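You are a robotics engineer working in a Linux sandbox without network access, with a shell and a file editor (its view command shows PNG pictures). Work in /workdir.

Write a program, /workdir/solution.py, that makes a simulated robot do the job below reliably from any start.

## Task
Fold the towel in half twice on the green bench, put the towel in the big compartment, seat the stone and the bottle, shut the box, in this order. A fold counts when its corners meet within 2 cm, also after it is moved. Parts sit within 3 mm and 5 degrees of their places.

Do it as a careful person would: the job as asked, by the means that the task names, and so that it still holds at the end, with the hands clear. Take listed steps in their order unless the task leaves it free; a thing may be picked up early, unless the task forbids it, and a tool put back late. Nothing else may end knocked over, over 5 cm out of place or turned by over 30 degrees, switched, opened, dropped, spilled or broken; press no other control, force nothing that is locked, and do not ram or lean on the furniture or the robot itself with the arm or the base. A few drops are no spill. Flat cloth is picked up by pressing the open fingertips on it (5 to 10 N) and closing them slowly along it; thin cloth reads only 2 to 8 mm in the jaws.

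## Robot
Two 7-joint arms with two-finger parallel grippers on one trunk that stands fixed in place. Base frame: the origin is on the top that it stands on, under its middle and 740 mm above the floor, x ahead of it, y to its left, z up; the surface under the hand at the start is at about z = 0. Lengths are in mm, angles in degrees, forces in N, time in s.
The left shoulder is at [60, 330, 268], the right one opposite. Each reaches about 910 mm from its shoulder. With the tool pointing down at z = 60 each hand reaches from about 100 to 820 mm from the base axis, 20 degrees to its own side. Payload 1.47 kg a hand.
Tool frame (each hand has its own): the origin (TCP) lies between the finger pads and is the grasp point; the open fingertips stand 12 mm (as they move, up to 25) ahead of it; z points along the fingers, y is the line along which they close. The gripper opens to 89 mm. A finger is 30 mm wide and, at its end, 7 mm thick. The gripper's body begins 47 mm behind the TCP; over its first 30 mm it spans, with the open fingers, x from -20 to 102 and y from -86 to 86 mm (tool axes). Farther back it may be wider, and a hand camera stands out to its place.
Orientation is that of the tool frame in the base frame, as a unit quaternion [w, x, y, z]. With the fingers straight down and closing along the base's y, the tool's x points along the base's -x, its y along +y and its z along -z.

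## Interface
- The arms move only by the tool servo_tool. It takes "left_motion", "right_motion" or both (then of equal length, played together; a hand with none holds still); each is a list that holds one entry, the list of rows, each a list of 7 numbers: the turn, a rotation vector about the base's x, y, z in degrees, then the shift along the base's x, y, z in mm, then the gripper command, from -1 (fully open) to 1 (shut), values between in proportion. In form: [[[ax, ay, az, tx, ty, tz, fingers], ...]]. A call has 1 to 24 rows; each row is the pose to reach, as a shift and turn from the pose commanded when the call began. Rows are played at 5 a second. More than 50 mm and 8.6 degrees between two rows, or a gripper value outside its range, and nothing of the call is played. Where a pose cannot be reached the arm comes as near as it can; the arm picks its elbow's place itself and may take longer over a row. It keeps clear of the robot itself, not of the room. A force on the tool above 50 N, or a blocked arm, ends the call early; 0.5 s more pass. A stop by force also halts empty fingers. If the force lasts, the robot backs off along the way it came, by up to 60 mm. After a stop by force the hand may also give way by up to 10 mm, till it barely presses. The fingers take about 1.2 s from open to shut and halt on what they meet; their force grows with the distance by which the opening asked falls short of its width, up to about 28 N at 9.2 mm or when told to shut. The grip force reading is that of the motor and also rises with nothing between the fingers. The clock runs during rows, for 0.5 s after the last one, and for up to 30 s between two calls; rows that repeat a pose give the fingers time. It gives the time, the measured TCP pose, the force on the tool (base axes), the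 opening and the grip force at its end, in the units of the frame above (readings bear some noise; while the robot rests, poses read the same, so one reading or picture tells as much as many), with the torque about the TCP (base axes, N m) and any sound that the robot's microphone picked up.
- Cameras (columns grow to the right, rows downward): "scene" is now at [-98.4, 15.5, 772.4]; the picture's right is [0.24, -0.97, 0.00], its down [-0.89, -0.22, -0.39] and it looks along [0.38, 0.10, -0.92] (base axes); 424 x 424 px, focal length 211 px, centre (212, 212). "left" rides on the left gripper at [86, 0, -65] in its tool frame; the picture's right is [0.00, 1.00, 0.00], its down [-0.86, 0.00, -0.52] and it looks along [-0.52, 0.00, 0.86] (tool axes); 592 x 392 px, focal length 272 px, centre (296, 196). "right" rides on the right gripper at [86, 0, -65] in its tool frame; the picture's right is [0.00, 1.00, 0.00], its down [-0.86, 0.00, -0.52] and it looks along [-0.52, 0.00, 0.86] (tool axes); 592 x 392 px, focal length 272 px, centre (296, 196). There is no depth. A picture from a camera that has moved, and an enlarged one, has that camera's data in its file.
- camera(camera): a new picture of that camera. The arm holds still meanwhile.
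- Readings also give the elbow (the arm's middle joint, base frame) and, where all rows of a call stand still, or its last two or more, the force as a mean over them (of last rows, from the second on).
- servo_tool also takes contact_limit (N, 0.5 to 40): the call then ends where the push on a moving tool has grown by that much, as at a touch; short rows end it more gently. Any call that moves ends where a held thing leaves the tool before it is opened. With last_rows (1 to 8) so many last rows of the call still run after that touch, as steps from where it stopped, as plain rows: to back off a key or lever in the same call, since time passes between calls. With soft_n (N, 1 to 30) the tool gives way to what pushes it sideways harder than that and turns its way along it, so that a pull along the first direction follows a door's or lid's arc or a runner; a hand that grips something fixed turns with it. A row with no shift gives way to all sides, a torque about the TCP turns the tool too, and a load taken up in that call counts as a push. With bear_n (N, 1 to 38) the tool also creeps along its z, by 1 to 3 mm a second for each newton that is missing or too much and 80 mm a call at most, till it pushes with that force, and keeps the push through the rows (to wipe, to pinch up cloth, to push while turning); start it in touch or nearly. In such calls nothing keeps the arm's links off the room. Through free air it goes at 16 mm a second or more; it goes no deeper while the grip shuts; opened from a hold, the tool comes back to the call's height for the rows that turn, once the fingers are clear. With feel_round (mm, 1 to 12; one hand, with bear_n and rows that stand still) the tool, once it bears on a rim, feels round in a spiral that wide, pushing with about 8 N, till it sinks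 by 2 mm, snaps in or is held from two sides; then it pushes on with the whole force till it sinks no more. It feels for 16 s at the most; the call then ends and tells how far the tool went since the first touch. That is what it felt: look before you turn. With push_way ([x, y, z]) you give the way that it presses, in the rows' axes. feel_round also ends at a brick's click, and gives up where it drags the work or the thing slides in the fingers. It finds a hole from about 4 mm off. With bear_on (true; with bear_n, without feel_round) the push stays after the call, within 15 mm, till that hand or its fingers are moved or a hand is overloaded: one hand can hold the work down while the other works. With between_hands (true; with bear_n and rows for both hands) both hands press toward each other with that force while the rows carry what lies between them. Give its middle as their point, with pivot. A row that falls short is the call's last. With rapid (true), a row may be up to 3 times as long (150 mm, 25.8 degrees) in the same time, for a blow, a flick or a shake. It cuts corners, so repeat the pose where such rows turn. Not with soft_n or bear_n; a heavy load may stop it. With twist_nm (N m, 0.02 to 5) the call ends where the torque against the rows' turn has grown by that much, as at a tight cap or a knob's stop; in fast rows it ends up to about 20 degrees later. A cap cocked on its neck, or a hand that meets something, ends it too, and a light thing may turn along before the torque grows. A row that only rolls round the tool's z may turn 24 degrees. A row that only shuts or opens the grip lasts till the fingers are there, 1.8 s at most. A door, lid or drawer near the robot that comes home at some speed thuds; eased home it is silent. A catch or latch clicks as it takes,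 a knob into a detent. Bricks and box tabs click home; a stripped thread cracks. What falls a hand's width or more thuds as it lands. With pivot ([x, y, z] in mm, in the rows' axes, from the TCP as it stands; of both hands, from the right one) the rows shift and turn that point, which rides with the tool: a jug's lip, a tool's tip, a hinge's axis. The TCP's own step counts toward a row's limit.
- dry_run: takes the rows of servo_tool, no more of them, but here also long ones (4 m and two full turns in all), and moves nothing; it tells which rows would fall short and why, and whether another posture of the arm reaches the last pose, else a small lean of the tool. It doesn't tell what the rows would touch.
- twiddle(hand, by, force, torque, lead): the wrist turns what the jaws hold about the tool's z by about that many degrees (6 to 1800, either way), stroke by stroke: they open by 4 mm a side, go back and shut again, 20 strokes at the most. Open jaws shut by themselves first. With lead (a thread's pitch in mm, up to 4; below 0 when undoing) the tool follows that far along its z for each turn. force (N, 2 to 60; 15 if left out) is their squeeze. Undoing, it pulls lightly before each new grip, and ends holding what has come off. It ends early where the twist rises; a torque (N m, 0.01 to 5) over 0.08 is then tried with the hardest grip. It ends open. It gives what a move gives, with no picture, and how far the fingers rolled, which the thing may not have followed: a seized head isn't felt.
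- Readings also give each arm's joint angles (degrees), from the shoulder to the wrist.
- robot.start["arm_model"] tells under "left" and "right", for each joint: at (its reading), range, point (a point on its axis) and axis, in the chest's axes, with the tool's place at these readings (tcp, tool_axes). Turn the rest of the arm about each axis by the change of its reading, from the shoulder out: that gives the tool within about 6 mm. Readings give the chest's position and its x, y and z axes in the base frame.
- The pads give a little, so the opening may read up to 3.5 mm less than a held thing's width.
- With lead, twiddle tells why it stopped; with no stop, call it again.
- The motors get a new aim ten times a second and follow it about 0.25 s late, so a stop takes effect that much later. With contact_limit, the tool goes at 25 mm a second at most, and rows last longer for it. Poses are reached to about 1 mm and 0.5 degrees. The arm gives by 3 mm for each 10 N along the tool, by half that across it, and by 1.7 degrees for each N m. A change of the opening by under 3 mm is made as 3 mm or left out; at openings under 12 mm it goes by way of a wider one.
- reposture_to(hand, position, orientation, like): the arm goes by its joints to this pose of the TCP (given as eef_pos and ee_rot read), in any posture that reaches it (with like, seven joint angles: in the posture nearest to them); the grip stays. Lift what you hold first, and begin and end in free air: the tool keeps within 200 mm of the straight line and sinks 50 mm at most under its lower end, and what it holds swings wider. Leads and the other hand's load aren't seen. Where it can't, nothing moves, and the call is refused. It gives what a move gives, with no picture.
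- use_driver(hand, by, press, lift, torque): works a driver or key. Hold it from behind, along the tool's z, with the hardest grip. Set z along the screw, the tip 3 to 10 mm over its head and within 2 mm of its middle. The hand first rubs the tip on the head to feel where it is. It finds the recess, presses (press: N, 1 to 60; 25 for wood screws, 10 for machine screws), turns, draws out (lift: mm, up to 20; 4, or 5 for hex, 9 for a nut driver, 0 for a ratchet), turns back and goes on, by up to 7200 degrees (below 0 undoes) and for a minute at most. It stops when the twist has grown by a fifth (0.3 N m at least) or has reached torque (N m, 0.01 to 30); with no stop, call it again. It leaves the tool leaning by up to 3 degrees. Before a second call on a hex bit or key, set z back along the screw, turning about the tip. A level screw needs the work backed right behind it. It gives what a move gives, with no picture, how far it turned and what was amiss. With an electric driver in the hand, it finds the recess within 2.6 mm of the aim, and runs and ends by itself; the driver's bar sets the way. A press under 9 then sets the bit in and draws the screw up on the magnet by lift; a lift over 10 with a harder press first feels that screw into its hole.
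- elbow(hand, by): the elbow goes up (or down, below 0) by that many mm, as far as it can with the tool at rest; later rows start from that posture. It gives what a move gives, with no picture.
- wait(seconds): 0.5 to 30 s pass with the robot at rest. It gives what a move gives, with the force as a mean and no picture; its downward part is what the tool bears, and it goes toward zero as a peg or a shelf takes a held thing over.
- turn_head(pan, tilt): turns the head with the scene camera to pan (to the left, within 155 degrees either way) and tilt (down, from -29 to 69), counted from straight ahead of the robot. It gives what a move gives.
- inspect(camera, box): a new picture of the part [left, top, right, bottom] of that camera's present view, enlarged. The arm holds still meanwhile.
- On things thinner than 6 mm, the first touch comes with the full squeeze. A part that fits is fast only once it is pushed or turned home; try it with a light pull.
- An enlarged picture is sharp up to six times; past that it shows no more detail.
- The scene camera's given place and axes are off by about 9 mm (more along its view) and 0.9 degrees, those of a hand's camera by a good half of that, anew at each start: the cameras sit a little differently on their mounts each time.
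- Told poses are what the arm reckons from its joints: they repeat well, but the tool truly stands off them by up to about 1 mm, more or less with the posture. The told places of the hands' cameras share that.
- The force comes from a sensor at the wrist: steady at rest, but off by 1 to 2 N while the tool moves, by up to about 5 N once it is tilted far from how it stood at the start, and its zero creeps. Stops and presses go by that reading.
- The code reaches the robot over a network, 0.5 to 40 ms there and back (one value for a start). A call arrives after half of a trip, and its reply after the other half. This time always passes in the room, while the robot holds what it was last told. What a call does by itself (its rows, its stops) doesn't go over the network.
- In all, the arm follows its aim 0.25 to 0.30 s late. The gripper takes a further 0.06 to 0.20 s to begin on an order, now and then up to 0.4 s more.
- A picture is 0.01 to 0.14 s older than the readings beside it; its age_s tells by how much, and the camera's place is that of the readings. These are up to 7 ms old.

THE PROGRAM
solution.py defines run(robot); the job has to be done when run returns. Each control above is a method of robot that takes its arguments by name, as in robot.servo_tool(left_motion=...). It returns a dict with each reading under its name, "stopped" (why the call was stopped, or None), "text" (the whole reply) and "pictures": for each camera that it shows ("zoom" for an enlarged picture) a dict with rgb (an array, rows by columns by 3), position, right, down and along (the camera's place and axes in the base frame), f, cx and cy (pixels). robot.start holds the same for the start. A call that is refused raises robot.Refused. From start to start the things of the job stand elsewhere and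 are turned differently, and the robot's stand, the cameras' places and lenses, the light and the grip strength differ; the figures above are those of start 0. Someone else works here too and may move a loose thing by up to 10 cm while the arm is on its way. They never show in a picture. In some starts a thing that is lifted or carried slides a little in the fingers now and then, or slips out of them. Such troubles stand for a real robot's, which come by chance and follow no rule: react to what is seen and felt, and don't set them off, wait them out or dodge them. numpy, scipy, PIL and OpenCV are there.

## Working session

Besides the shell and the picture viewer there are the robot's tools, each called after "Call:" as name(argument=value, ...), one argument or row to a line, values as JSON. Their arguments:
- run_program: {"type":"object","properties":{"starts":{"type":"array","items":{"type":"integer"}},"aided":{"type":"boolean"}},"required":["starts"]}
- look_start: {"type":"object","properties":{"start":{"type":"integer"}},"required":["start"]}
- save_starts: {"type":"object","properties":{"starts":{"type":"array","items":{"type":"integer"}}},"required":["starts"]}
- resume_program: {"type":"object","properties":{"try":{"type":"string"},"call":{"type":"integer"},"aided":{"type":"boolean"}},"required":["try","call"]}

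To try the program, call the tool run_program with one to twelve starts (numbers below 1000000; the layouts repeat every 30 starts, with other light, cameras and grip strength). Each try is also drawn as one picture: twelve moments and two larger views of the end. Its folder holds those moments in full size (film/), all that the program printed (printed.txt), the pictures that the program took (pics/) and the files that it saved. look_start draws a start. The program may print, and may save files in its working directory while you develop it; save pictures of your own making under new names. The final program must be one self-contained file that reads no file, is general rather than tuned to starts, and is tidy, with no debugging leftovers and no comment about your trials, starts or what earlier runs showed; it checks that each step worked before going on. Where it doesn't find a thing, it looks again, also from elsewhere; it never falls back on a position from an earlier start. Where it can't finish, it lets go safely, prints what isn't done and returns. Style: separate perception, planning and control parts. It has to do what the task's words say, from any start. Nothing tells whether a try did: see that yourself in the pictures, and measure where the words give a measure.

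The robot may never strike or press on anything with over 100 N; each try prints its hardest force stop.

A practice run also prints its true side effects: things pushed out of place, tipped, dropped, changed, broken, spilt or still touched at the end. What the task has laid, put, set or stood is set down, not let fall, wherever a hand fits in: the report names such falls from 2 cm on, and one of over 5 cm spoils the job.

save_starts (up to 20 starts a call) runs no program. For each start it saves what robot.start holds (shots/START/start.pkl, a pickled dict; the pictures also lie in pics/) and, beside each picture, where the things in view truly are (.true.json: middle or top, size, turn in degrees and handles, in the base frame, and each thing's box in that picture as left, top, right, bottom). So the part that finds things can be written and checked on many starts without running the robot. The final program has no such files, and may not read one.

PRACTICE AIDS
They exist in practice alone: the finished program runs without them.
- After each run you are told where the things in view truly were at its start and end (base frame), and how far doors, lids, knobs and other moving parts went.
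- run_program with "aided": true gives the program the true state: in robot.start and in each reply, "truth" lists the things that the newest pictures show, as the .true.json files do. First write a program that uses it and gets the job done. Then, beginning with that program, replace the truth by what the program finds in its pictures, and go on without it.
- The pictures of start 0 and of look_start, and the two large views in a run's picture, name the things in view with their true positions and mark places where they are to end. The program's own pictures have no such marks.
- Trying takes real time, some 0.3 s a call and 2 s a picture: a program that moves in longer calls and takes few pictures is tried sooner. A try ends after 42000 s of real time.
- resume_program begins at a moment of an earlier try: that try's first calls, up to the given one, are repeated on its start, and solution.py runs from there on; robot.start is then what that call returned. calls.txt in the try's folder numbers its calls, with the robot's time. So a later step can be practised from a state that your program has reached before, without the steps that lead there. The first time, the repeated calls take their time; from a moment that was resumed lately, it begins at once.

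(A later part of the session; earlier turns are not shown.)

```bash
cd /workdir && cat src/f_route.py && sed -n '/^def gripper_points/,/^def /p;/^def things_gap/,/^def /p;/^def room_gap/,/^def /p;/^def upright_posture/,/^def /p' src/e_arm.py; grep -n "^def \|^class " src/e_arm.py src/c_edges.py; sed -n '/^def find_bench/,/^def /p' src/c_edges.py; cat dev/off.py | head -40
```

```text
@dataclass
class Room:
    """What the arms have to keep clear of: walls as (point, inward normal), named prisms, refused (hand, joints)."""
    bench: Rect
    walls: list
    prisms: dict
    refused: list = field(default_factory=list)

    def without(self, *names):
        return replace(self, prisms={name: prism for name, prism in self.prisms.items() if name not in names})

    def with_open_box(self):
        """The same room with the four walls of the box in place of its whole body."""
        if "box" not in self.prisms:
            return self
        box = self.prisms["box"]
        length, width = box.size
        sides = [((end * (length - BOX_WALL) / 2, 0), (BOX_WALL, width)) for end in (-1, 1)]
        sides += [((0, end * (width - BOX_WALL) / 2), (length, BOX_WALL)) for end in (-1, 1)]
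        walls = {index: Rect(box.outward(middle), box.yaw, size, box.height) for index, (middle, size) in enumerate(sides)}
        return replace(self, prisms={**self.without("box").prisms, **walls})

    def clearance(self, points):
        """How far points on the bench lie from its edge and from all that stands on it."""
        return np.min([-self.bench.distance(points)] + [prism.distance(points) for prism in [*self.prisms.values(), *FEET]], 0)


def posture_gap(hand, joints, room, other_joints, opening=FULL_OPENING, load=None):
    """Least distance of a travelling arm from everything; `load` has points of a held thing, in tool axes."""
    tool = arm_chain(hand, joints)[2]
    prisms = [*room.prisms.values(), *FEET, disc((0, 0), 2000.0, HULLS["box"][:, 2].max())]
    gaps = [room_gap(hand, joints, room.walls), things_gap(tool, gripper_points(opening), prisms),
            arms_gap({hand: joints, other(hand): other_joints})]
    if load is not None:
        walls = [Rect(point - 500 * normal, heading(normal), (1000, 4000), 2000.0) for point, normal in room.walls]
        gaps.append(things_gap(tool, load, prisms + walls + [disc((-30, 0), 50, 500)]))
        points = tool.point[..., None, :] + load[::2] @ np.swapaxes(tool.axes, -1, -2)
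        for arm, posture, last in ((hand, joints, 3), (other(hand), other_joints, 6)):
            distances = norm(points[..., None, :] - arm_spheres(arm, posture)[..., None, SPHERE_JOINTS <= last, :])
            gaps.append((distances - SPHERE_RADII[SPHERE_JOINTS <= last]).min((-1, -2)))
    return np.min(gaps, axis=0)


def posture_margin(hand, joints, room, opening=FULL_OPENING):
    """How far a posture is from those that the robot cannot or will not take beside the resting other arm."""
    spheres = arm_spheres(hand, joints)[..., WRIST_SPHERES, :]
    margins = [3 * (joint_slack(joints) - 3), reach_slack(joints), room_gap(hand, joints, room.walls) - 13,
               things_gap(arm_chain(hand, joints)[2], gripper_points(opening), FEET[2:4]) - 21,
               arms_gap({hand: joints, other(hand): resting_posture(other(hand))}) - 32, 3 * (joints[..., 5] - 6)]
    for prism in [*room.prisms.values(), disc((0, 0), 2000.0)]:
        gaps = np.maximum(prism.distance(spheres), spheres[..., 2] - prism.height) - SPHERE_RADII[WRIST_SPHERES]
        margins.append(3 * gaps.min(-1))
    margins += [3 * (np.abs(joints - posture).max(-1) - 12) for arm, posture in room.refused if arm == hand]
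    return np.nan_to_num(np.min(margins, axis=0), nan=-99.0)


def tucked_posture(hand, swing, radius, height, wrist):
    point = at_height(SHOULDER[hand][:2] + radius * direction(swing), height)
    joints = upright_posture(hand, Pose(point, tool_axes(swing + 180)))
    joints[[0, 6]] = swing, wrist
    return joints


def leg_is_plain(hand, postures):
    """Whether the tool stays so near its straight line that the arm takes this leg as it is."""
    points = arm_chain(hand, postures)[2].point
    line = points[-1] - points[0]
    along = ((points - points[0]) @ line / max(line @ line, 1.0)).clip(0, 1)[:, None]
    sag = min(points[0, 2], points[-1, 2]) - points[:, 2].min()
    return norm(points - points[0] - along * line).max() < 160.0 and sag < 35.0


def find_route(hand, start, goal, gap_of, room):
    """Postures to pass on the way to `goal` so that `gap_of` stays wide, or None."""
    wanted = min(35.0, gap_of(start) - 3.0, gap_of(goal) - 3.0)
    routes = [[]]
    for parts in ([0.5], [0.0], [1.0], [0.0, 1.0], [0.25, 0.75], [0.0, 0.5, 1.0], [0.0, 0.33, 0.67, 1.0]):
        for radius, height in itertools.product((430, 340, 260, 210), (180, 300, 420)):
            between = [start + (goal - start) * part for part in parts]
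            routes.append([tucked_posture(hand, joints[0], radius, height, joints[6]) for joints in between])
    routes = [[start, *route, goal] for route in routes]
    best, best_gap = None, min(8.0, wanted)
    for route in sorted(routes, key=lambda route: (np.abs(np.diff(route, axis=0)).max(1) + 35).sum()):
        legs = [np.linspace(a, b, int(np.abs(b - a)[:6].max() / 3 + abs(b[6] - a[6]) / 12) + 3)
                for a, b in zip(route, route[1:])]
        gap = gap_of(np.concatenate(legs)).min()
        if gap > best_gap - 1e-6 and all(leg_is_plain(hand, leg) for leg in legs) and all(
                posture_margin(hand, posture, room) > 0 for posture in route[1:-1]):
            best, best_gap = route[1:], gap
            if gap >= wanted:
                break
    return best


def resting_posture(hand):
    side = 1 if hand == "left" else -1
    return tucked_posture(hand, side * 55.0, 320.0, 260.0, 0.0)
def gripper_points(opening):
    """Points on the skin of the fingers, their linkage, the gripper's body and its camera, in tool axes."""
    tip, half = tip_length(opening), opening / 2
    side = [(14, half + 6, tip), (15, half + 12.5, tip - 10), (15, half + 12.5, tip - 28), (15, half + 15, tip - 45),
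            (12, half + 30, tip - 54), (12, 50 + 0.4 * opening, -38), (26, 50, -47), (26, 0, -47)]
    points = [(x * sx, y * sy, z) for x, y, z in side for sx in (-1, 0, 1) for sy in (-1, 1)]
    points += [(x, y, -49) for x in (70, 102) for y in (-16, 16)]
    return np.stack([np.stack(np.broadcast_arrays(*point, tip)[:3], -1) for point in points], -2)


def arm_chain(hand, joints):
def upright_posture(hand, pose):
    """Joint angles with the elbow straight up for any array of poses; NaN where the arm is too short."""
    point = np.asarray(pose.point, float)
    ahead = np.broadcast_to(pose.axes[..., 2], point.shape)
    flange = point - 247.0 * ahead - SHOULDER[hand]
    upper, lower = norm(LINKS[2]), norm(LINKS[3])
    forearm = outward = unit(flange * [1, 1, 0])
    with np.errstate(invalid="ignore"):
        for last in [False] * 13 + [True]:
            offset = unit(forearm - ahead * (forearm * ahead).sum(-1, keepdims=True))
            wrist = flange - offset * np.where((offset * outward).sum(-1, keepdims=True) > -0.3, 76.0, -76.0)
            span = norm(wrist)
            cosines = np.stack([(upper ** 2 + span ** 2 - lower ** 2) / (2 * upper * span),
                                (lower ** 2 + span ** 2 - upper ** 2) / (2 * lower * span)])
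            bends = np.degrees(np.arccos(cosines if last else cosines.clip(-1, 1)))
            slope = np.degrees(np.arctan2(norm(wrist[..., :2]), wrist[..., 2]))
            swing, lift, reach = heading(wrist), slope - bends[0] - 10.16, slope + bends[1] + 12.75
            frame = turn(2, swing) @ turn(1, reach)
            forearm = frame[..., 2]
        rest = np.swapaxes(frame, -1, -2) @ (pose.axes * [-1, -1, 1])
        bent = np.sign((offset * (flange - wrist)).sum(-1, keepdims=True))
        joints = np.stack([swing, lift, 0 * swing, reach - lift, heading(bent * rest[..., 2]),
                           bent[..., 0] * np.degrees(np.arccos(rest[..., 2, 2].clip(-1, 1))),
                           heading(bent * rest[..., 2, :] * [-1, 1, 1])], -1)
        return np.where(norm(arm_chain(hand, joints)[2].point - point)[..., None] < 1.0, joints, np.nan)


def follow(hand, joints, poses):
def room_gap(hand, joints, walls):
    """Least distance of the arm from the walls (point, inward normal) and from the robot's fixed parts."""
    spheres = arm_spheres(hand, joints)
    gaps = [((spheres[..., :2] - point) @ normal - SPHERE_RADII).min(-1) for point, normal in walls]
    for foot, head, radius in POSTS:
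        rod = np.subtract(head, foot)
        own = norm(np.subtract(head, SHOULDER[hand])) < 1
        chosen = SPHERE_JOINTS >= 5 if own else SPHERE_JOINTS >= 0
        offsets = spheres[..., chosen, :] - foot
        along = (offsets @ rod / (rod @ rod)).clip(0, 1)[..., None]
        gaps.append((norm(offsets - along * rod) - radius - SPHERE_RADII[chosen]).min(-1))
    return np.nan_to_num(np.min(gaps, axis=0), nan=-99.0)


def reach_slack(joints):
def things_gap(pose, local_points, prisms):
    """Least distance from the prisms of points that ride with the tool."""
    points = pose.point[..., None, :] + local_points @ np.swapaxes(pose.axes, -1, -2)
    gap = np.full(points.shape[:-2], 999.0)
    for prism in prisms:
        gap = np.minimum(gap, np.maximum(prism.distance(points), points[..., 2] - prism.height).min(-1))
    return np.nan_to_num(gap, nan=-99.0)


def straight(start, goal, step=45.0, count=None):
src/e_arm.py:27:def gripper_points(opening):
src/e_arm.py:37:def arm_chain(hand, joints):
src/e_arm.py:50:def arm_spheres(hand, joints):
src/e_arm.py:55:def upright_posture(hand, pose):
src/e_arm.py:82:def follow(hand, joints, poses):
src/e_arm.py:98:def joint_slack(joints):
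src/e_arm.py:102:def arms_gap(joints):
src/e_arm.py:109:def room_gap(hand, joints, walls):
src/e_arm.py:123:def reach_slack(joints):
src/e_arm.py:128:def things_gap(pose, local_points, prisms):
src/e_arm.py:137:def straight(start, goal, step=45.0, count=None):
src/c_edges.py:7:def pieces(starts, ends, length):
src/c_edges.py:16:def find_edges(view, image, pixels, reach):
src/c_edges.py:31:def fit_edges(guess, spread, outlines, reaches):
src/c_edges.py:49:def silhouette(view, pose, hull):
src/c_edges.py:60:def hand_camera_mount(view, tool, opening):
src/c_edges.py:71:def scene_camera_mount(views, things):
src/c_edges.py:91:def blobs(mask, least):
src/c_edges.py:99:def find_bench(view):
src/c_edges.py:115:def share_of(view, material, points):
src/c_edges.py:120:def rough_places(view, name, region, rest, floor):
src/c_edges.py:145:def fit_thing(views, name, place, rest=standing, floor=0.0):
src/c_edges.py:169:def looks_right(view, thing):
src/c_edges.py:185:def turn_insert_ahead(views, box):
src/c_edges.py:196:def find_thing(view, name, region, floor=0.0):
src/c_edges.py:207:def locate_roughly(views, name, near, yaw):
src/c_edges.py:231:def within_view(view, pose, edges, image):
src/c_edges.py:237:def fit_pocket(view, box, held):
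src/c_edges.py:256:def fit_held(view, tool, thing, earlier=None):
src/c_edges.py:283:def slid(local, slide):
def find_bench(view):
    """The bench top and the wall along one of its long sides, as (point, inward normal)."""
    patches = [view.on_plane(pixels, 0.0)[:, :2] for pixels in blobs(ndimage.binary_opening(view.material("bench")), 40)]
    if not patches:
        raise Trouble("the green bench is not in view")
    band = bounding_rect(patches[0])
    band = replace(band, size=(band.size[0] + 1000, band.size[1] + 60))
    bench = bounding_rect(np.concatenate([points for points in patches if (band.distance(points) < 0).all()]))
    ahead = left_of(direction(bench.yaw))
    ahead *= np.sign(ahead[0])
    beyond = Rect(bench.centre + ahead * (bench.size[1] / 2 + 70), bench.yaw, (600, 40)).lattice(20)
    floor_ahead = np.median(view.sample(view.colours, view.project(at_height(beyond, 0.0)))[:, 0]) > 0.5
    normal = ahead if floor_ahead else -ahead
    return bench, (bench.centre - normal * bench.size[1] / 2, normal)


def share_of(view, material, points):
from views import *
def room_of(path):
    d=pickle.load(open('/workdir/runs/'+path,'rb')); things={n:Thing(n,Pose(**p)) for n,p in d['things'].items()}
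    p,n=d['wall']; return Room(Rect(**d['bench']),[(p+20*n,n)],{k:t.prism for k,t in things.items()},[]),things
```

```bash
cd /workdir && ls runs | tail -20; cat dev/t10.py dev/t11.py; cat dev/fs.py dev/vs.py
```

```text
191_start152
191_start153
191_start154
191_start155
191_start156
191_start157
191_start158
191_start159
191_start160
191_start161
192_start10
192_start12
192_start15
192_start18
192_start2
192_start3
192_start4
192_start5
192_start6
192_start8
from t9 import *
for s,ys in ((0,(140,158)),(1,(-135,-155)),(7,(142,160)),(11,(-135,-155)),(19,(-142,-160))):
  room,th=true_room(s); room=room.without(*SEATS); n=room.walls[0][1]
  E=np.array([np.r_[room.bench.centre+n*345+left_of(n)*a,heading(-n)] for a in range(-590,591,2)])
  for y in ys:
    e=E[np.abs(E[:,1]-y).argmin()]
    for hand in HANDS:
      R=[]
      for p,aside,t,lean in itertools.product((60,90),(-35,0,35),range(0,360,45),(0,12,24)):
        fr=np.array([placed(e,p+d,aside,t) for d in range(0,300,30)])
        R.append((round(poise((Jaw(hand,1,lean),),[fr],0.,[0.],room,50.)[1].min()),p,aside,t,lean))
      print(s,y,hand,sorted(R)[::-1][:3],sorted(r for r in R if r[4]==0)[::-1][:2])
from t9 import *
np.set_printoptions(precision=1)
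for d in sorted(glob.glob('/workdir/runs/192_*'))+sorted(glob.glob('/workdir/runs/16[0-4]_*'))[:14]:
    fs=sorted(glob.glob(d+'/s[0-9]*.pkl')); s=int(d.split('start')[1])%30
    if not fs: continue
    room,_=room_of(fs[0][14:]); T=true_room(s)[0].bench; n=room.walls[0][1]
    P=np.array([room.bench.centre+n*room.bench.size[1]/2+left_of(n)*a for a in (-400,0,400)])
    print(d[14:],T.distance(P),end=' | ')
import sys,glob,cv2,numpy as np,re
# fs.py "tag:idx,tag:idx" RUN...
rows=[]
for r in sys.argv[2:]:
    row=[]
    for t in sys.argv[1].split(','):
        t,i=(t.split(':')+['0'])[:2]; fs=sorted(glob.glob(f'/workdir/runs/{r}/f[0-9]*_{t}.png'),key=lambda f:int(re.search(r'/f(\d+)_',f)[1]))
        im=cv2.imread(fs[int(i)]) if -len(fs)<=int(i)<len(fs) else np.zeros((256,256,3),np.uint8)
        if not row: cv2.putText(im,r.replace('start',''),(150,20),0,.6,(0,255,255))
        row.append(im)
    rows.append(np.hstack(row))
k=max(1,7//len(row)); rows+=[0*rows[0]]*(-len(rows)%k)
cv2.imwrite('/workdir/dev/m.png',np.vstack([np.hstack(rows[i:i+k]) for i in range(0,len(rows),k)]))
from views import *
ims=[]
for c in sys.argv[2:]:
    v=load(f'/workdir/runs/{sys.argv[1]}/v{int(c):03d}.pkl'); im=v.rgb.astype(np.uint8); h=int(os.environ.get('H',260)); im=cv2.resize(im,(im.shape[1]*h//im.shape[0],h),interpolation=cv2.INTER_AREA); cv2.putText(im,c,(4,14),0,.5,(255,255,0)); ims.append(im)
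save(ims,int(os.environ.get('N',4)))
```

```bash
cd /workdir && cat > dev/t12.py <<'EOF'
from t9 import *
def draw(room,s,k=.27):
    im=np.full((int(1100*k),int(1700*k),3),255,np.uint8); P=lambda p:np.stack([(850-np.asarray(p)[...,1])*k,(800-np.asarray(p)[...,0])*k],-1).astype(np.int32)
    cv2.fillPoly(im,[P(room.bench.corners())],(200,240,200))
    p,n=room.walls[0]; cv2.polylines(im,[P([p-20*n+left_of(n)*900,p-20*n-left_of(n)*900])],0,(0,0,0),2)
    for q in room.prisms.values(): cv2.fillPoly(im,[P(q.corners())],(90,140,190))
    for q in FEET: cv2.circle(im,tuple(P(q.centre).tolist()),int(q.rim*k),(90,90,90),-1)
    cv2.putText(im,str(s),(4,18),0,.6,(0,0,255)); return im,P
def sheet(ims,n=4):
    ims=ims+[0*ims[0]+255]*(-len(ims)%n); cv2.imwrite('/workdir/dev/m.png',np.vstack([np.hstack(ims[i:i+n]) for i in range(0,len(ims),n)]))
if __name__=='__main__':
  ims=[]
  for s in range(20):
    room,th=true_room(s); im,P=draw(room,s); room=room.without(*SEATS); b=room.bench
    C=b.corners(); E=np.array([np.r_[a+(c-a)*t,heading(left_of(c-a))] for a,c in zip(C,np.roll(C,-1,0)) for t in np.arange(0,1,10/norm(c-a))])
    free=np.min([room.clearance(placed(E,a,b)[:,:2]) for a in (40,80,120,160) for b in (-78,-40,0,40,78)],axis=0)
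    for i,hand in enumerate(HANDS):
        m=np.max([np.min([poise((Jaw(hand,side),),[placed(E,a)],h,[T],room,o)[1] for a,h,o in ((-20,40,60.),(12,0,60.),(-8,5,5.))],axis=0) for side in (1,-1) for T in (35.,45.)],axis=0)
        for e in E[(m>5)&(free>0)]: cv2.circle(im,tuple(P(placed(e,-15-20*i)).tolist()),2,((255,0,0),(0,0,255))[i],-1)
    ims.append(im)
  sheet(ims)
EOF
python3 dev/build.py; time python3 dev/t12.py
```

```text
real	0m7.717s
user	0m6.690s
sys	0m0.905s
```

View /workdir/dev/m.png

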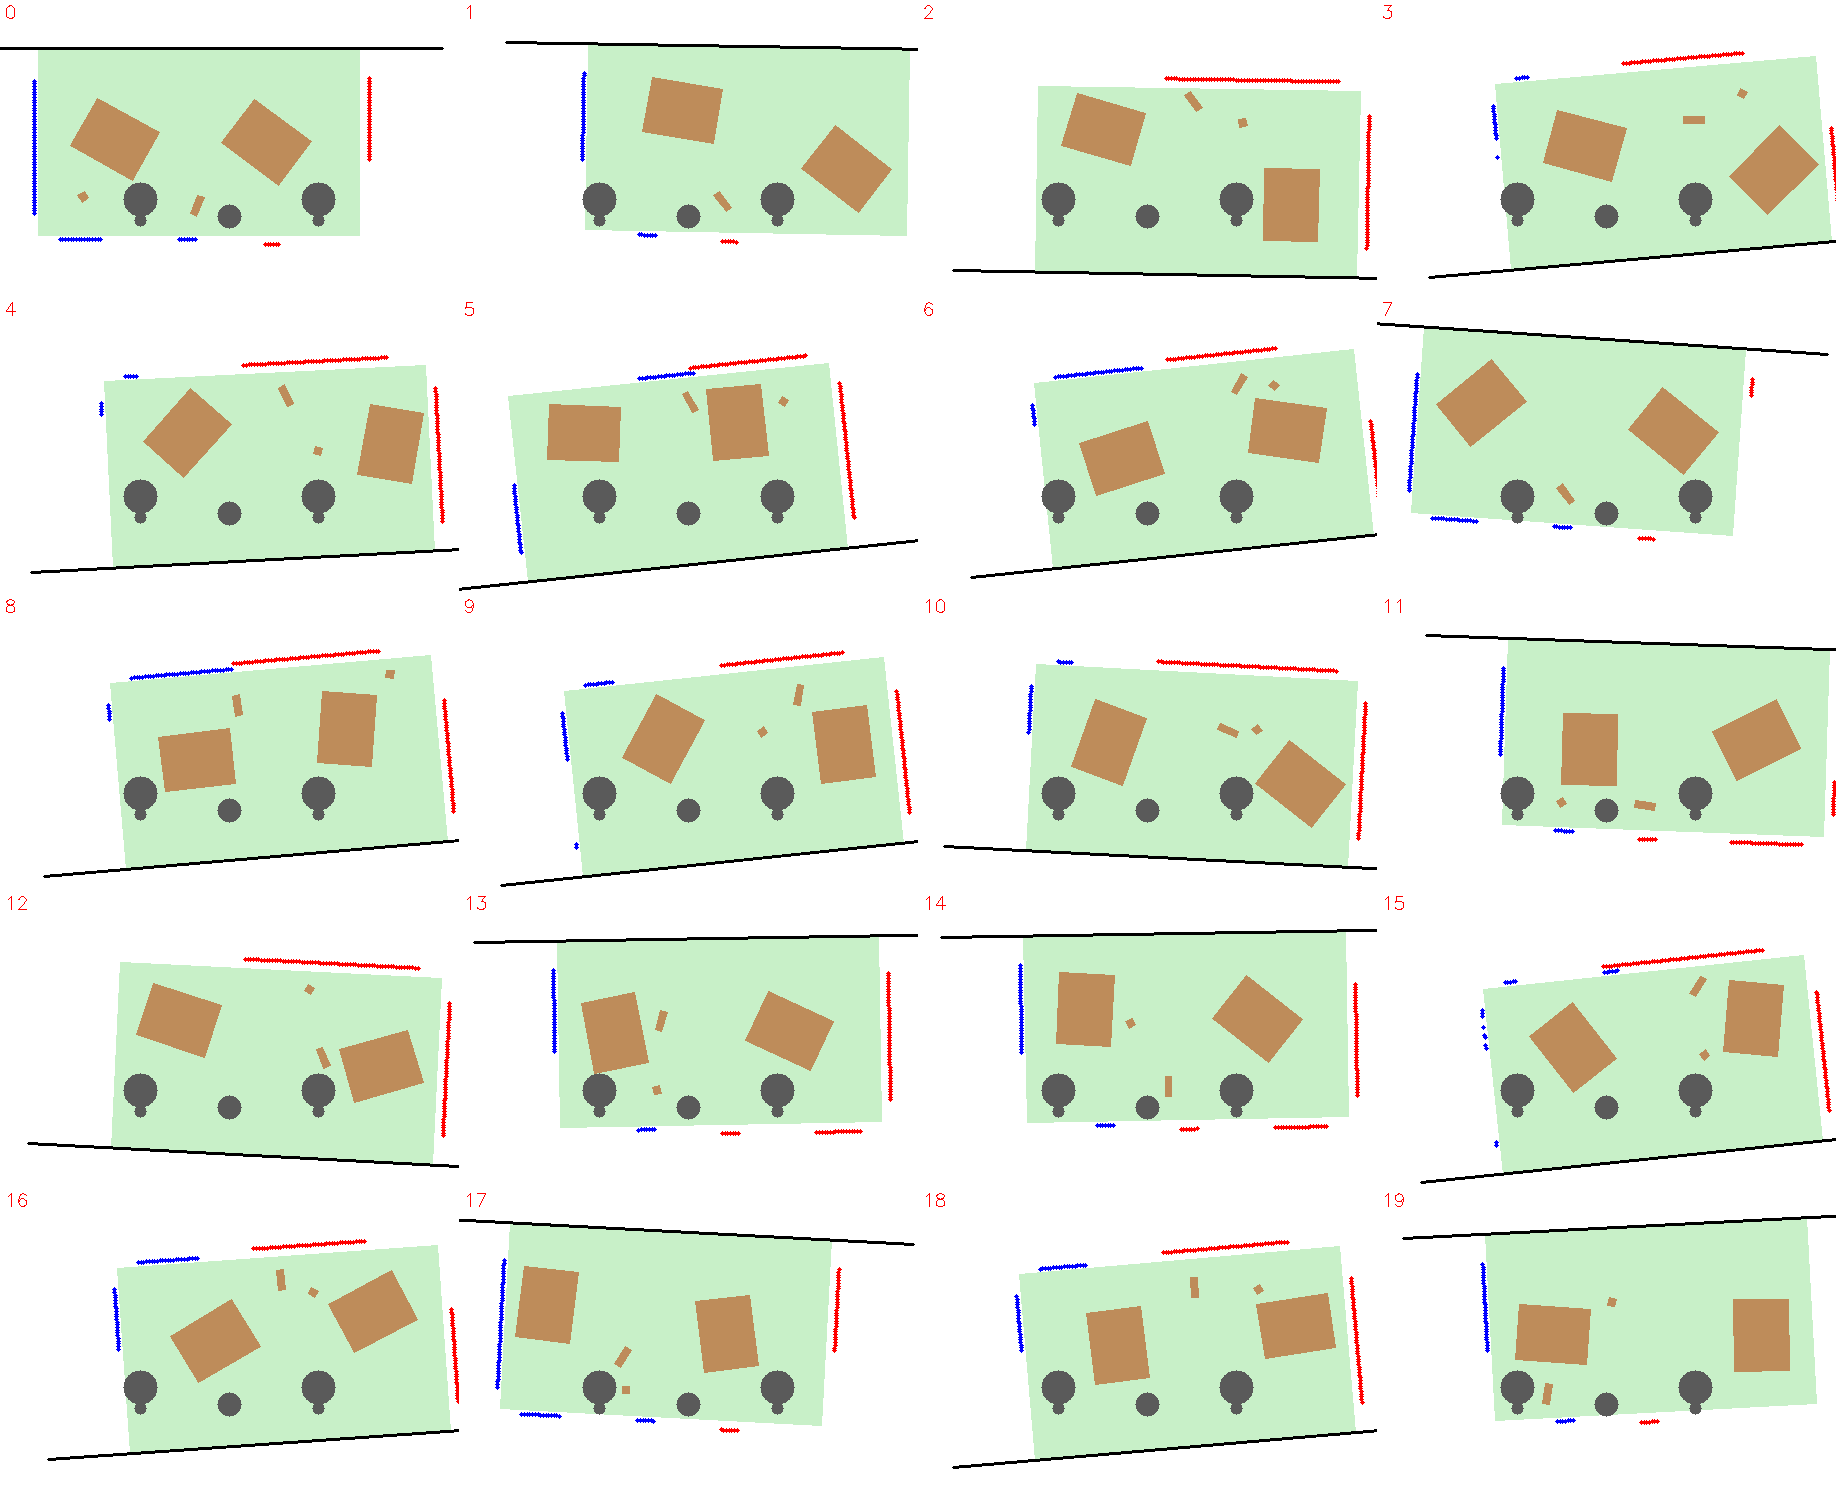

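```bash
cd /workdir && cat dev/views.py | head -30; cat > dev/t13.py <<'EOF'
import sys; sys.path.insert(0,'/workdir/dev')
from views import *
ims=[]
for d in sorted(glob.glob('/workdir/runs/191_*'))[:12]:
    got=[]
    for f in sorted(glob.glob(d+'/v0[0-3]*.pkl')):
        p=pickle.load(open(f,'rb'))
        if p['cam']=='scene' and p['pic']['f']<230: got.append(p['pic']['rgb'])
    im=cv2.resize(np.asarray(got[1],np.uint8),(300,300),interpolation=cv2.INTER_AREA); cv2.putText(im,str(int(d[-3:])%30),(4,14),0,.5,(255,255,0)); ims.append(im)
save(ims,6)
EOF
python3 dev/t13.py
```

```text
from truth import *
import pickle,glob,sys,os
np.set_printoptions(precision=2,suppress=True,linewidth=200)
def load(f):
    d=pickle.load(open(f,'rb')); v=View(d['pic'],d['mount']); v.d=d
    v.truth={t['name']:t for t in d['truth'] or []}
    v.tool={h:Pose(np.array(p),np.array(a)) for h,(p,a,w) in d['tool'].items()}; v.width={h:w for h,(p,a,w) in d['tool'].items()}
    v.cam=d['cam']; v.file=f
    return v
def run_views(r):
    return [load(f) for f in sorted(glob.glob(f'/workdir/runs/{r}/v*.pkl'))]
def true_thing(v,n):
    t=v.truth.get(NAMES[n])
    return t and Thing(n,standing(t['centre'],t['yaw'],t['centre'][2]-t['size'][2]/2))
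def save(ims,cols=3,out='/workdir/dev/m.png'):
    h=max(i.shape[0] for i in ims); w=max(i.shape[1] for i in ims)
    ims=[np.pad(i,((0,h-i.shape[0]),(0,w-i.shape[1]),(0,0))) for i in ims]
    while len(ims)%cols: ims.append(np.zeros_like(ims[0]))
    cv2.imwrite(out,np.vstack([np.hstack(ims[i:i+cols]) for i in range(0,len(ims),cols)])[...,::-1])Traceback (most recent call last):
  File "/workdir/dev/t13.py", line 9, in <module>
    im=cv2.resize(np.asarray(got[1],np.uint8),(300,300),interpolation=cv2.INTER_AREA); cv2.putText(im,str(int(d[-3:])%30),(4,14),0,.5,(255,255,0)); ims.append(im)
                             ~~~^^^
IndexError: list index out of range
```

View /workdir/dev/m.png

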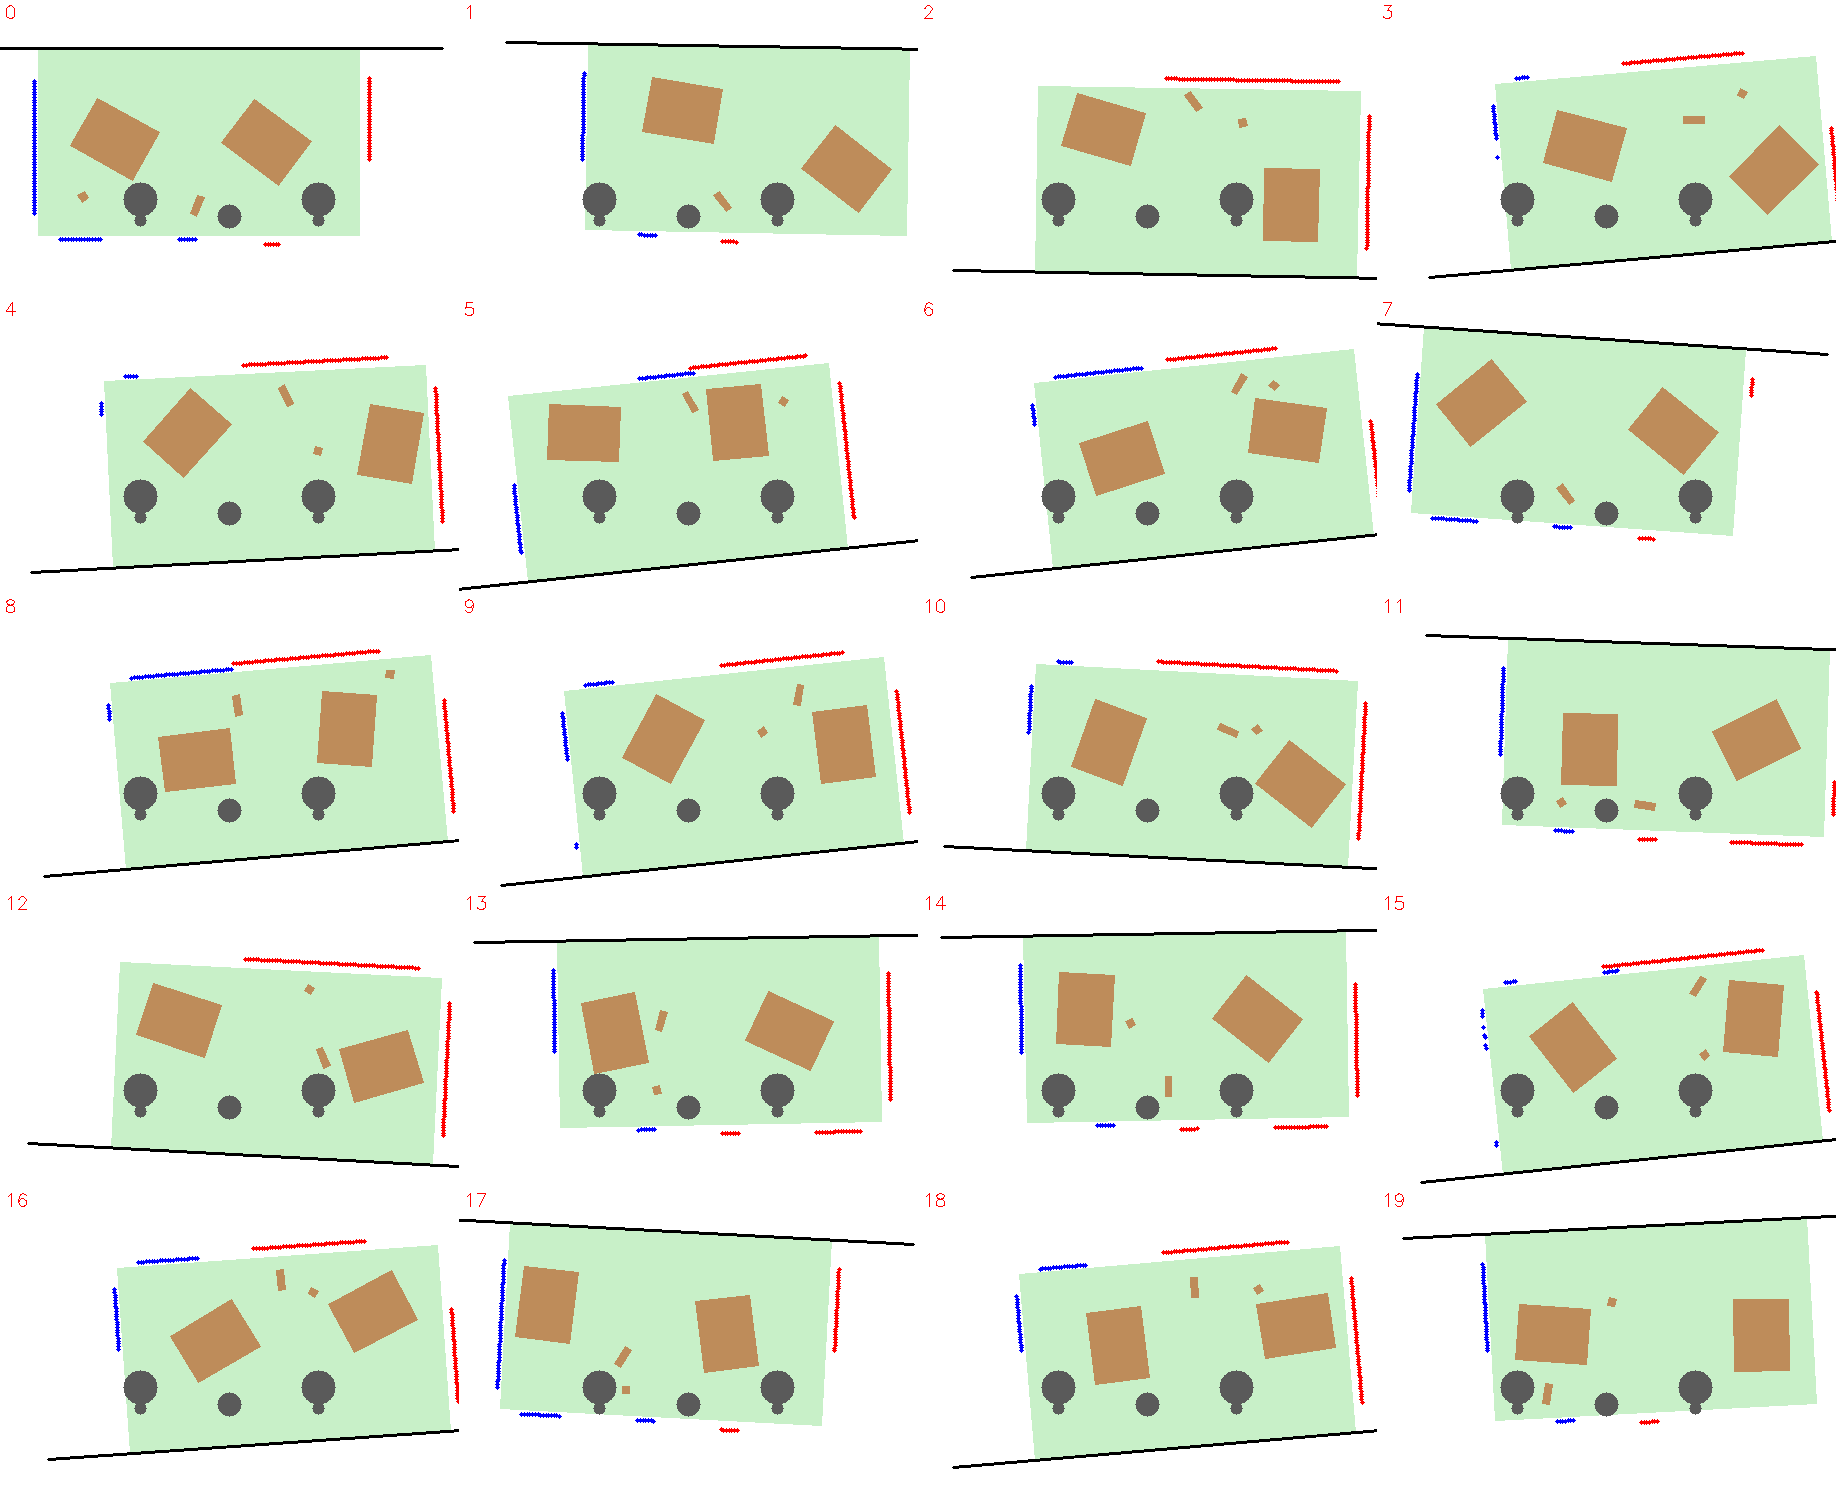

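```bash
cd /workdir && ls runs/191_start150 | head -20; ls runs/191_start150/pics 2>/dev/null | head -5; ls runs/192_start2/pics | head; ls runs | sed 's/_start.*//' | uniq | tail -40 | tr '\n' ' '; ls shots | tr '\n' ' '; ls shots/0 shots/0/pics; ls dev/t12.py dev/t13.py
```

```text
000_left.json
000_left.png
000_right.json
000_right.png
000_scene.json
000_scene.png
002_scene.json
002_scene.png
007_left.json
007_left.png
152 153 154 155 156 157 158 159 160 161 162 163 164 165 166 167 168 169 170 171 172 173 174 175 176 177 178 179 180 181 182 183 184 185 186 187 188 190 191 192 0 1 10 11 12 13 14 15 16 17 18 19 2 3 4 5 6 7 8 9 shots/0:
pics
start.pkl

shots/0/pics:
000_left.json
000_left.png
000_left.true.json
000_right.json
000_right.png
000_right.true.json
000_scene.json
000_scene.png
000_scene.true.json
dev/t12.py
dev/t13.py
```

```bash
cd /workdir && cat > dev/t13.py <<'EOF'
import sys; sys.path.insert(0,'/workdir/dev')
from views import *
import json
ims=[]
for s in (0,1,7,11,13,14,17,19,2,5,6,12):
  for d in sorted(glob.glob('/workdir/runs/*_start*'))[::-1]:
    if int(d.split('start')[1].split('_')[0])%30!=s: continue
    fs=[f for f in sorted(glob.glob(d+'/pics/0[0-4]*_scene.png'))]
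    if len(fs)>2: break
  im=cv2.resize(cv2.imread(fs[2])[...,::-1],(300,300),interpolation=cv2.INTER_AREA); cv2.putText(im,str(s),(4,14),0,.5,(255,255,0)); ims.append(im)
save(ims,6); print('ok')
EOF
python3 dev/t13.py; grep -h "pushed" runs/192_*/log.txt | cut -c1-130 | awk 'NR%3==1'
```

```text
[225 328s] TOWEL pushed top 16 [[-24,10,-1],[-26,0,-13],[-26,0,-11],[-29,2,-6]] 7 16
[251 380s] TOWEL pushed top 23 [[-17,2,1],[-20,8,6],[-31,14,5],[-18,1,2]] 8 19
[371 577s] TOWEL pushed top 16 [[-11,-42,-86],[-28,-34,-57],[-28,-28,-61],[-17,-37,-86]] 8 35
[330 500s] TOWEL pushed top 48 [[73,-97,5],[48,-70,29],[55,-92,16],[63,-98,9]] 12 44
[413 615s] TOWEL pushed top 20 [[-15,16,13],[-23,16,-1],[-33,25,4],[-11,3,-2]] 16 32
[338 500s] TOWEL pushed top 22 [[-11,-1,1],[-25,-14,4],[-23,-11,-5],[-29,-17,-5]] 10 24
[457 695s] TOWEL pushed top 26 [[-31,35,3],[-15,24,8],[-19,9,-1],[-18,6,0]] 18 33
[320 477s] TOWEL pushed top 18 [[-26,15,-3],[-7,1,4],[-32,26,3],[-29,14,1]] 13 35
[313 473s] TOWEL pushed top 22 [[-14,4,1],[-18,13,13],[-32,18,8],[-19,2,3]] 15 24
[519 877s] TOWEL pushed top 32 [[-17,-4,4],[-31,-5,-3],[20,-12,3],[-6,-11,3]] 16 52
[282 409s] TOWEL pushed top 21 [[-19,-1,0],[-21,-6,11],[-27,-10,-9],[-27,-7,0]] 11 21
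[322 473s] TOWEL pushed top 14 [[-22,-3,3],[-30,-2,-10],[-30,0,-8],[-28,-2,-1]] 7 15Traceback (most recent call last):
  File "/workdir/dev/t13.py", line 10, in <module>
    im=cv2.resize(cv2.imread(fs[2])[...,::-1],(300,300),interpolation=cv2.INTER_AREA); cv2.putText(im,str(s),(4,14),0,.5,(255,255,0)); ims.append(im)
                             ~~^^^
IndexError: list index out of range
```

```bash
cd /workdir && sed -i 's/    if len(fs)>2: break/    if len(fs)>2: break\n  else: fs=[f"\/workdir\/shots\/{s}\/pics\/000_scene.png"]*3/' dev/t13.py && python3 dev/t13.py; for d in runs/192_*; do grep -m1 "pushed" $d/log.txt | cut -c1-130; done
```

```text
ok
[225 328s] TOWEL pushed top 16 [[-24,10,-1],[-26,0,-13],[-26,0,-11],[-29,2,-6]] 7 16
[251 380s] TOWEL pushed top 23 [[-17,2,1],[-20,8,6],[-31,14,5],[-18,1,2]] 8 19
[249 364s] TOWEL pushed top 17 [[-26,11,0],[-29,5,-8],[-27,3,-6],[-31,6,-4]] 4 10
[376 561s] TOWEL pushed top 44 [[-25,17,5],[-27,17,-5],[-36,20,-4],[-17,4,-7]] 10 26
[338 500s] TOWEL pushed top 22 [[-11,-1,1],[-25,-14,4],[-23,-11,-5],[-29,-17,-5]] 10 24
[247 370s] TOWEL pushed top 20 [[-23,-10,-12],[-30,-15,-2],[-17,-2,4],[-28,-10,-2]] 11 20
[277 418s] TOWEL pushed top 21 [[-8,2,1],[-18,11,7],[-29,14,5],[-12,-1,3]] 11 25
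[519 877s] TOWEL pushed top 32 [[-17,-4,4],[-31,-5,-3],[20,-12,3],[-6,-11,3]] 16 52
[246 355s] TOWEL pushed top 19 [[-18,-2,0],[-31,-12,3],[-26,-9,-9],[-28,-11,-3]] 7 17
[285 418s] TOWEL pushed top 15 [[-20,-3,5],[-30,-2,-9],[-29,-2,-7],[-27,-2,0]] 7 17
```

View /workdir/dev/m.png

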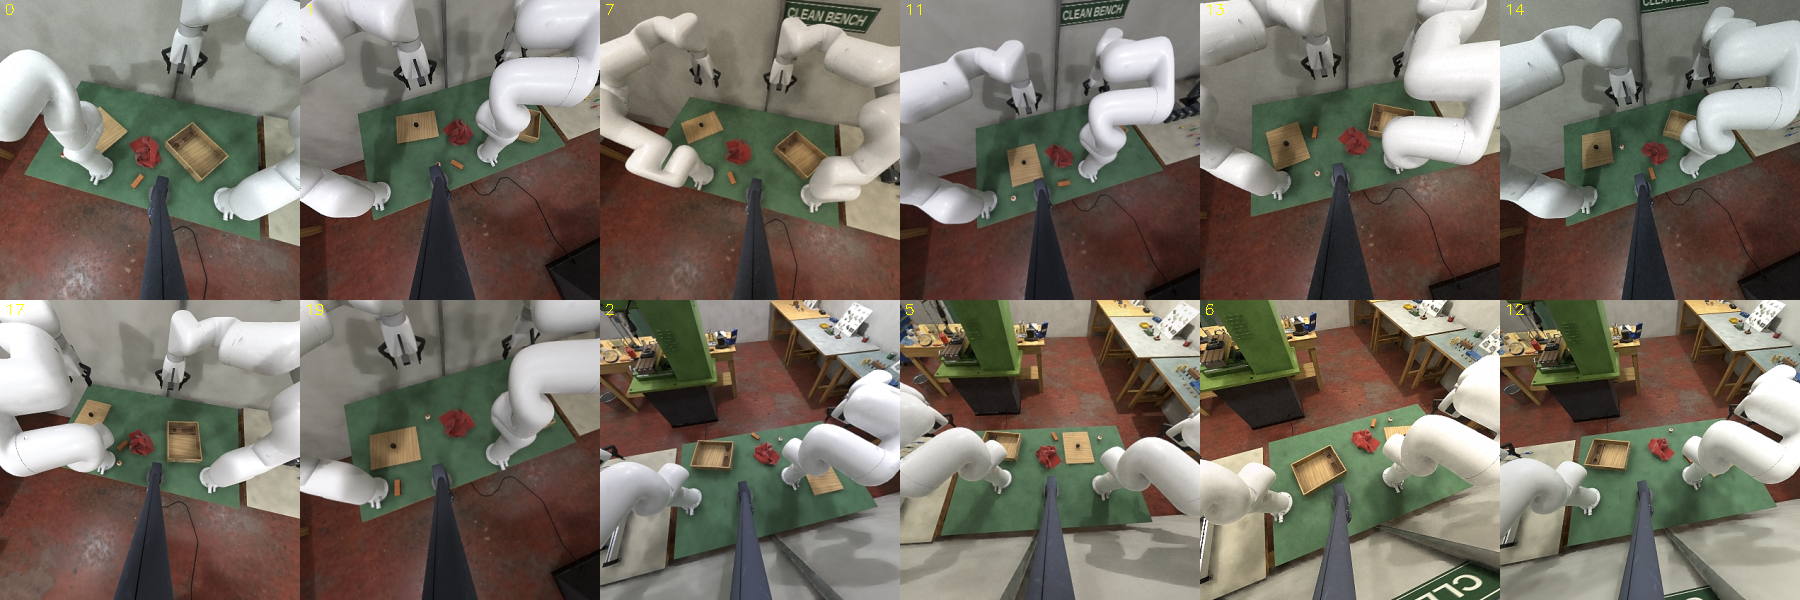

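```bash
cd /workdir && cp -r src src_v9 && cat dev/ed.py && cat > dev/p3.py <<'EOF'
import sys; sys.path.insert(0,'/workdir/dev')
from ed import *
sub('src/c_edges.py','''def share_of(view, material, points):''','''def fit_bench(views, bench):
    """The bench top, fitted to where its green ends in these views."""
    def changed(change):
        return Rect(bench.centre + change[:2], bench.yaw + change[2] / 10, tuple(bench.size + change[3:]))

    frames, depths = np.concatenate(bench.sides(10.0)), np.arange(-24.5, 40.0)
    lanes = at_height(np.stack([placed(frames, depth) for depth in depths], 1), 0.0)
    points = []
    for view in views:
        green = view.sample(view.material("bench"), view.project(lanes))
        clear = view.holds(view.project(lanes)).all(1) & (green[:, -12:].min(1) > 0.5) & (green[:, :8].max(1) < 0.5)
        points += list(placed(frames[clear], 40.0 - green[clear].sum(1, keepdims=True)))
    return changed(least_squares(lambda change: np.r_[changed(change).distance(np.reshape(points, (-1, 3))), 0.05 * change],
                                 np.zeros(5), loss="soft_l1", f_scale=0.5).x)


def open_edges(view, bench, wall):
    """Frames along those edges of the bench beyond which there is nothing but the floor."""
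    def floor_share(frames):
        beyond = at_height(np.stack([placed(frames[8:-8], -out) for out in (90.0, 130.0, 170.0)]), 0.0)
        return (view.sample(view.colours[..., 0], view.project(beyond)) > 0.5).mean()

    back, *ends, front = sorted(bench.sides(10.0), key=lambda frames: frames[:, :2].mean(0) @ wall[1])
    end = max(ends, key=floor_share)
    return np.r_[front, end] if floor_share(end) > 0.08 else front


def share_of(view, material, points):''')
sub('src/a_head.py','''    def lattice(self, spacing):''','''    def sides(self, spacing):
        """For each side, frames along it that face inwards."""
        corners = self.corners()
        return [at_height(np.linspace(start, end, int(norm(end - start) / spacing) + 1), heading(left_of(end - start)))
                for start, end in zip(corners, np.roll(corners, -1, 0))]

    def lattice(self, spacing):''')
EOF
python3 dev/p3.py; python3 dev/build.py; cat > dev/t14.py <<'EOF'
from t9 import *
import json
np.set_printoptions(precision=1)
seen={}
for d in sorted(glob.glob('/workdir/runs/1[0-9][0-9]_start*'))[::-1]:
    fs=sorted(glob.glob(d+'/s[0-9]*.pkl')); s=int(d.split('start')[1].split('_')[0])
    if not fs or s in seen or sum(k%30==s%30 for k in seen)>1: continue
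    vs=[v for v in map(load,sorted(glob.glob(d+'/v0[0-6]*.pkl'))) if v.cam=='scene' and np.any(v.d['mount'])][:3]
    if len(vs)<3: continue
    seen[s]=1; room,_=room_of(fs[0][14:]); T=true_room(s%30)[0].bench; b=fit_bench(vs,room.bench); n=room.walls[0][1]
    back,*ends,front=sorted(b.sides(10.),key=lambda f:f[:,:2].mean(0)@n); end=max(ends,key=lambda f:f[0,:2]@-left_of(n))
    f=sorted(glob.glob(d+'/pics/0[0-6]*_scene.png'))[3]; pic=json.load(open(f[:-3]+'json')); 
    if len(seen)==1: print(list(pic))
    pic['rgb']=cv2.imread(f)[...,::-1]
    try:
        v=View(pic,vs[0].d['mount']); sh=[(v.sample(v.colours[...,0],v.project(at_height(np.stack([placed(e[8:-8],-o) for o in (90,130,170)]),0.)))>.5).mean() for e in sorted(ends,key=lambda f:f[0,:2]@left_of(n))]
    except KeyError: sh=[]
    print(s,s%30,T.distance(front[[20,60,100]]),T.distance(end[[20,50]]),[round(x*100) for x in sh])
EOF
python3 dev/t14.py
```

```text
def sub(path, old, new):
    path='/workdir/src/'+path if '/' not in path else path
    s=open(path).read(); assert s.count(old)==1, (path, old[:60], s.count(old)); open(path,'w').write(s.replace(old,new))
def between(path, start, end, new):
    path='/workdir/src/'+path if '/' not in path else path
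    s=open(path).read(); assert s.count(start)==1,(path,start,s.count(start)); i=s.index(start); j=s.index(end,i+1) if end else len(s)
    open(path,'w').write(s[:i]+new+s[j:])
['position', 'right', 'down', 'along', 'f', 'cx', 'cy', 'age_s']
8 8 [3.6 5.5 7.4] [-0.4  1. ] [4, 0]
6 6 [ 4.6  7.3 10. ] [-3.5 -1.5] [9, 0]
5 5 [4.8 2.6 0.4] [-1.4 -3. ] [26, 0]
4 4 [ 1. -1. -3.] [-0.5 -2. ] [1, 0]
3 3 [-3.6 -1.5  0.6] [-5.4 -3.8] [5, 0]
2 2 [7.  5.7 4.5] [-3. -4.] [7, 0]
18 18 [9.8 5.6 1.5] [5.  1.8] [7, 0]
15 15 [3.1 2.6 2.1] [-5.  -5.3] [12, 0]
12 12 [-1.   1.1  3.3] [-10.3  -8.6] [14, 0]
10 10 [11.2 10.9 10.6] [-5.2 -5.4] [5, 0]Traceback (most recent call last):
  File "/workdir/dev/t14.py", line 12, in <module>
    f=sorted(glob.glob(d+'/pics/0[0-6]*_scene.png'))[3]; pic=json.load(open(f[:-3]+'json'));
      ~~~~~~~~~~~~~~~~~~~~~~~~~~~~~~~~~~~~~~~~~~~~~~^^^
IndexError: list index out of range
```

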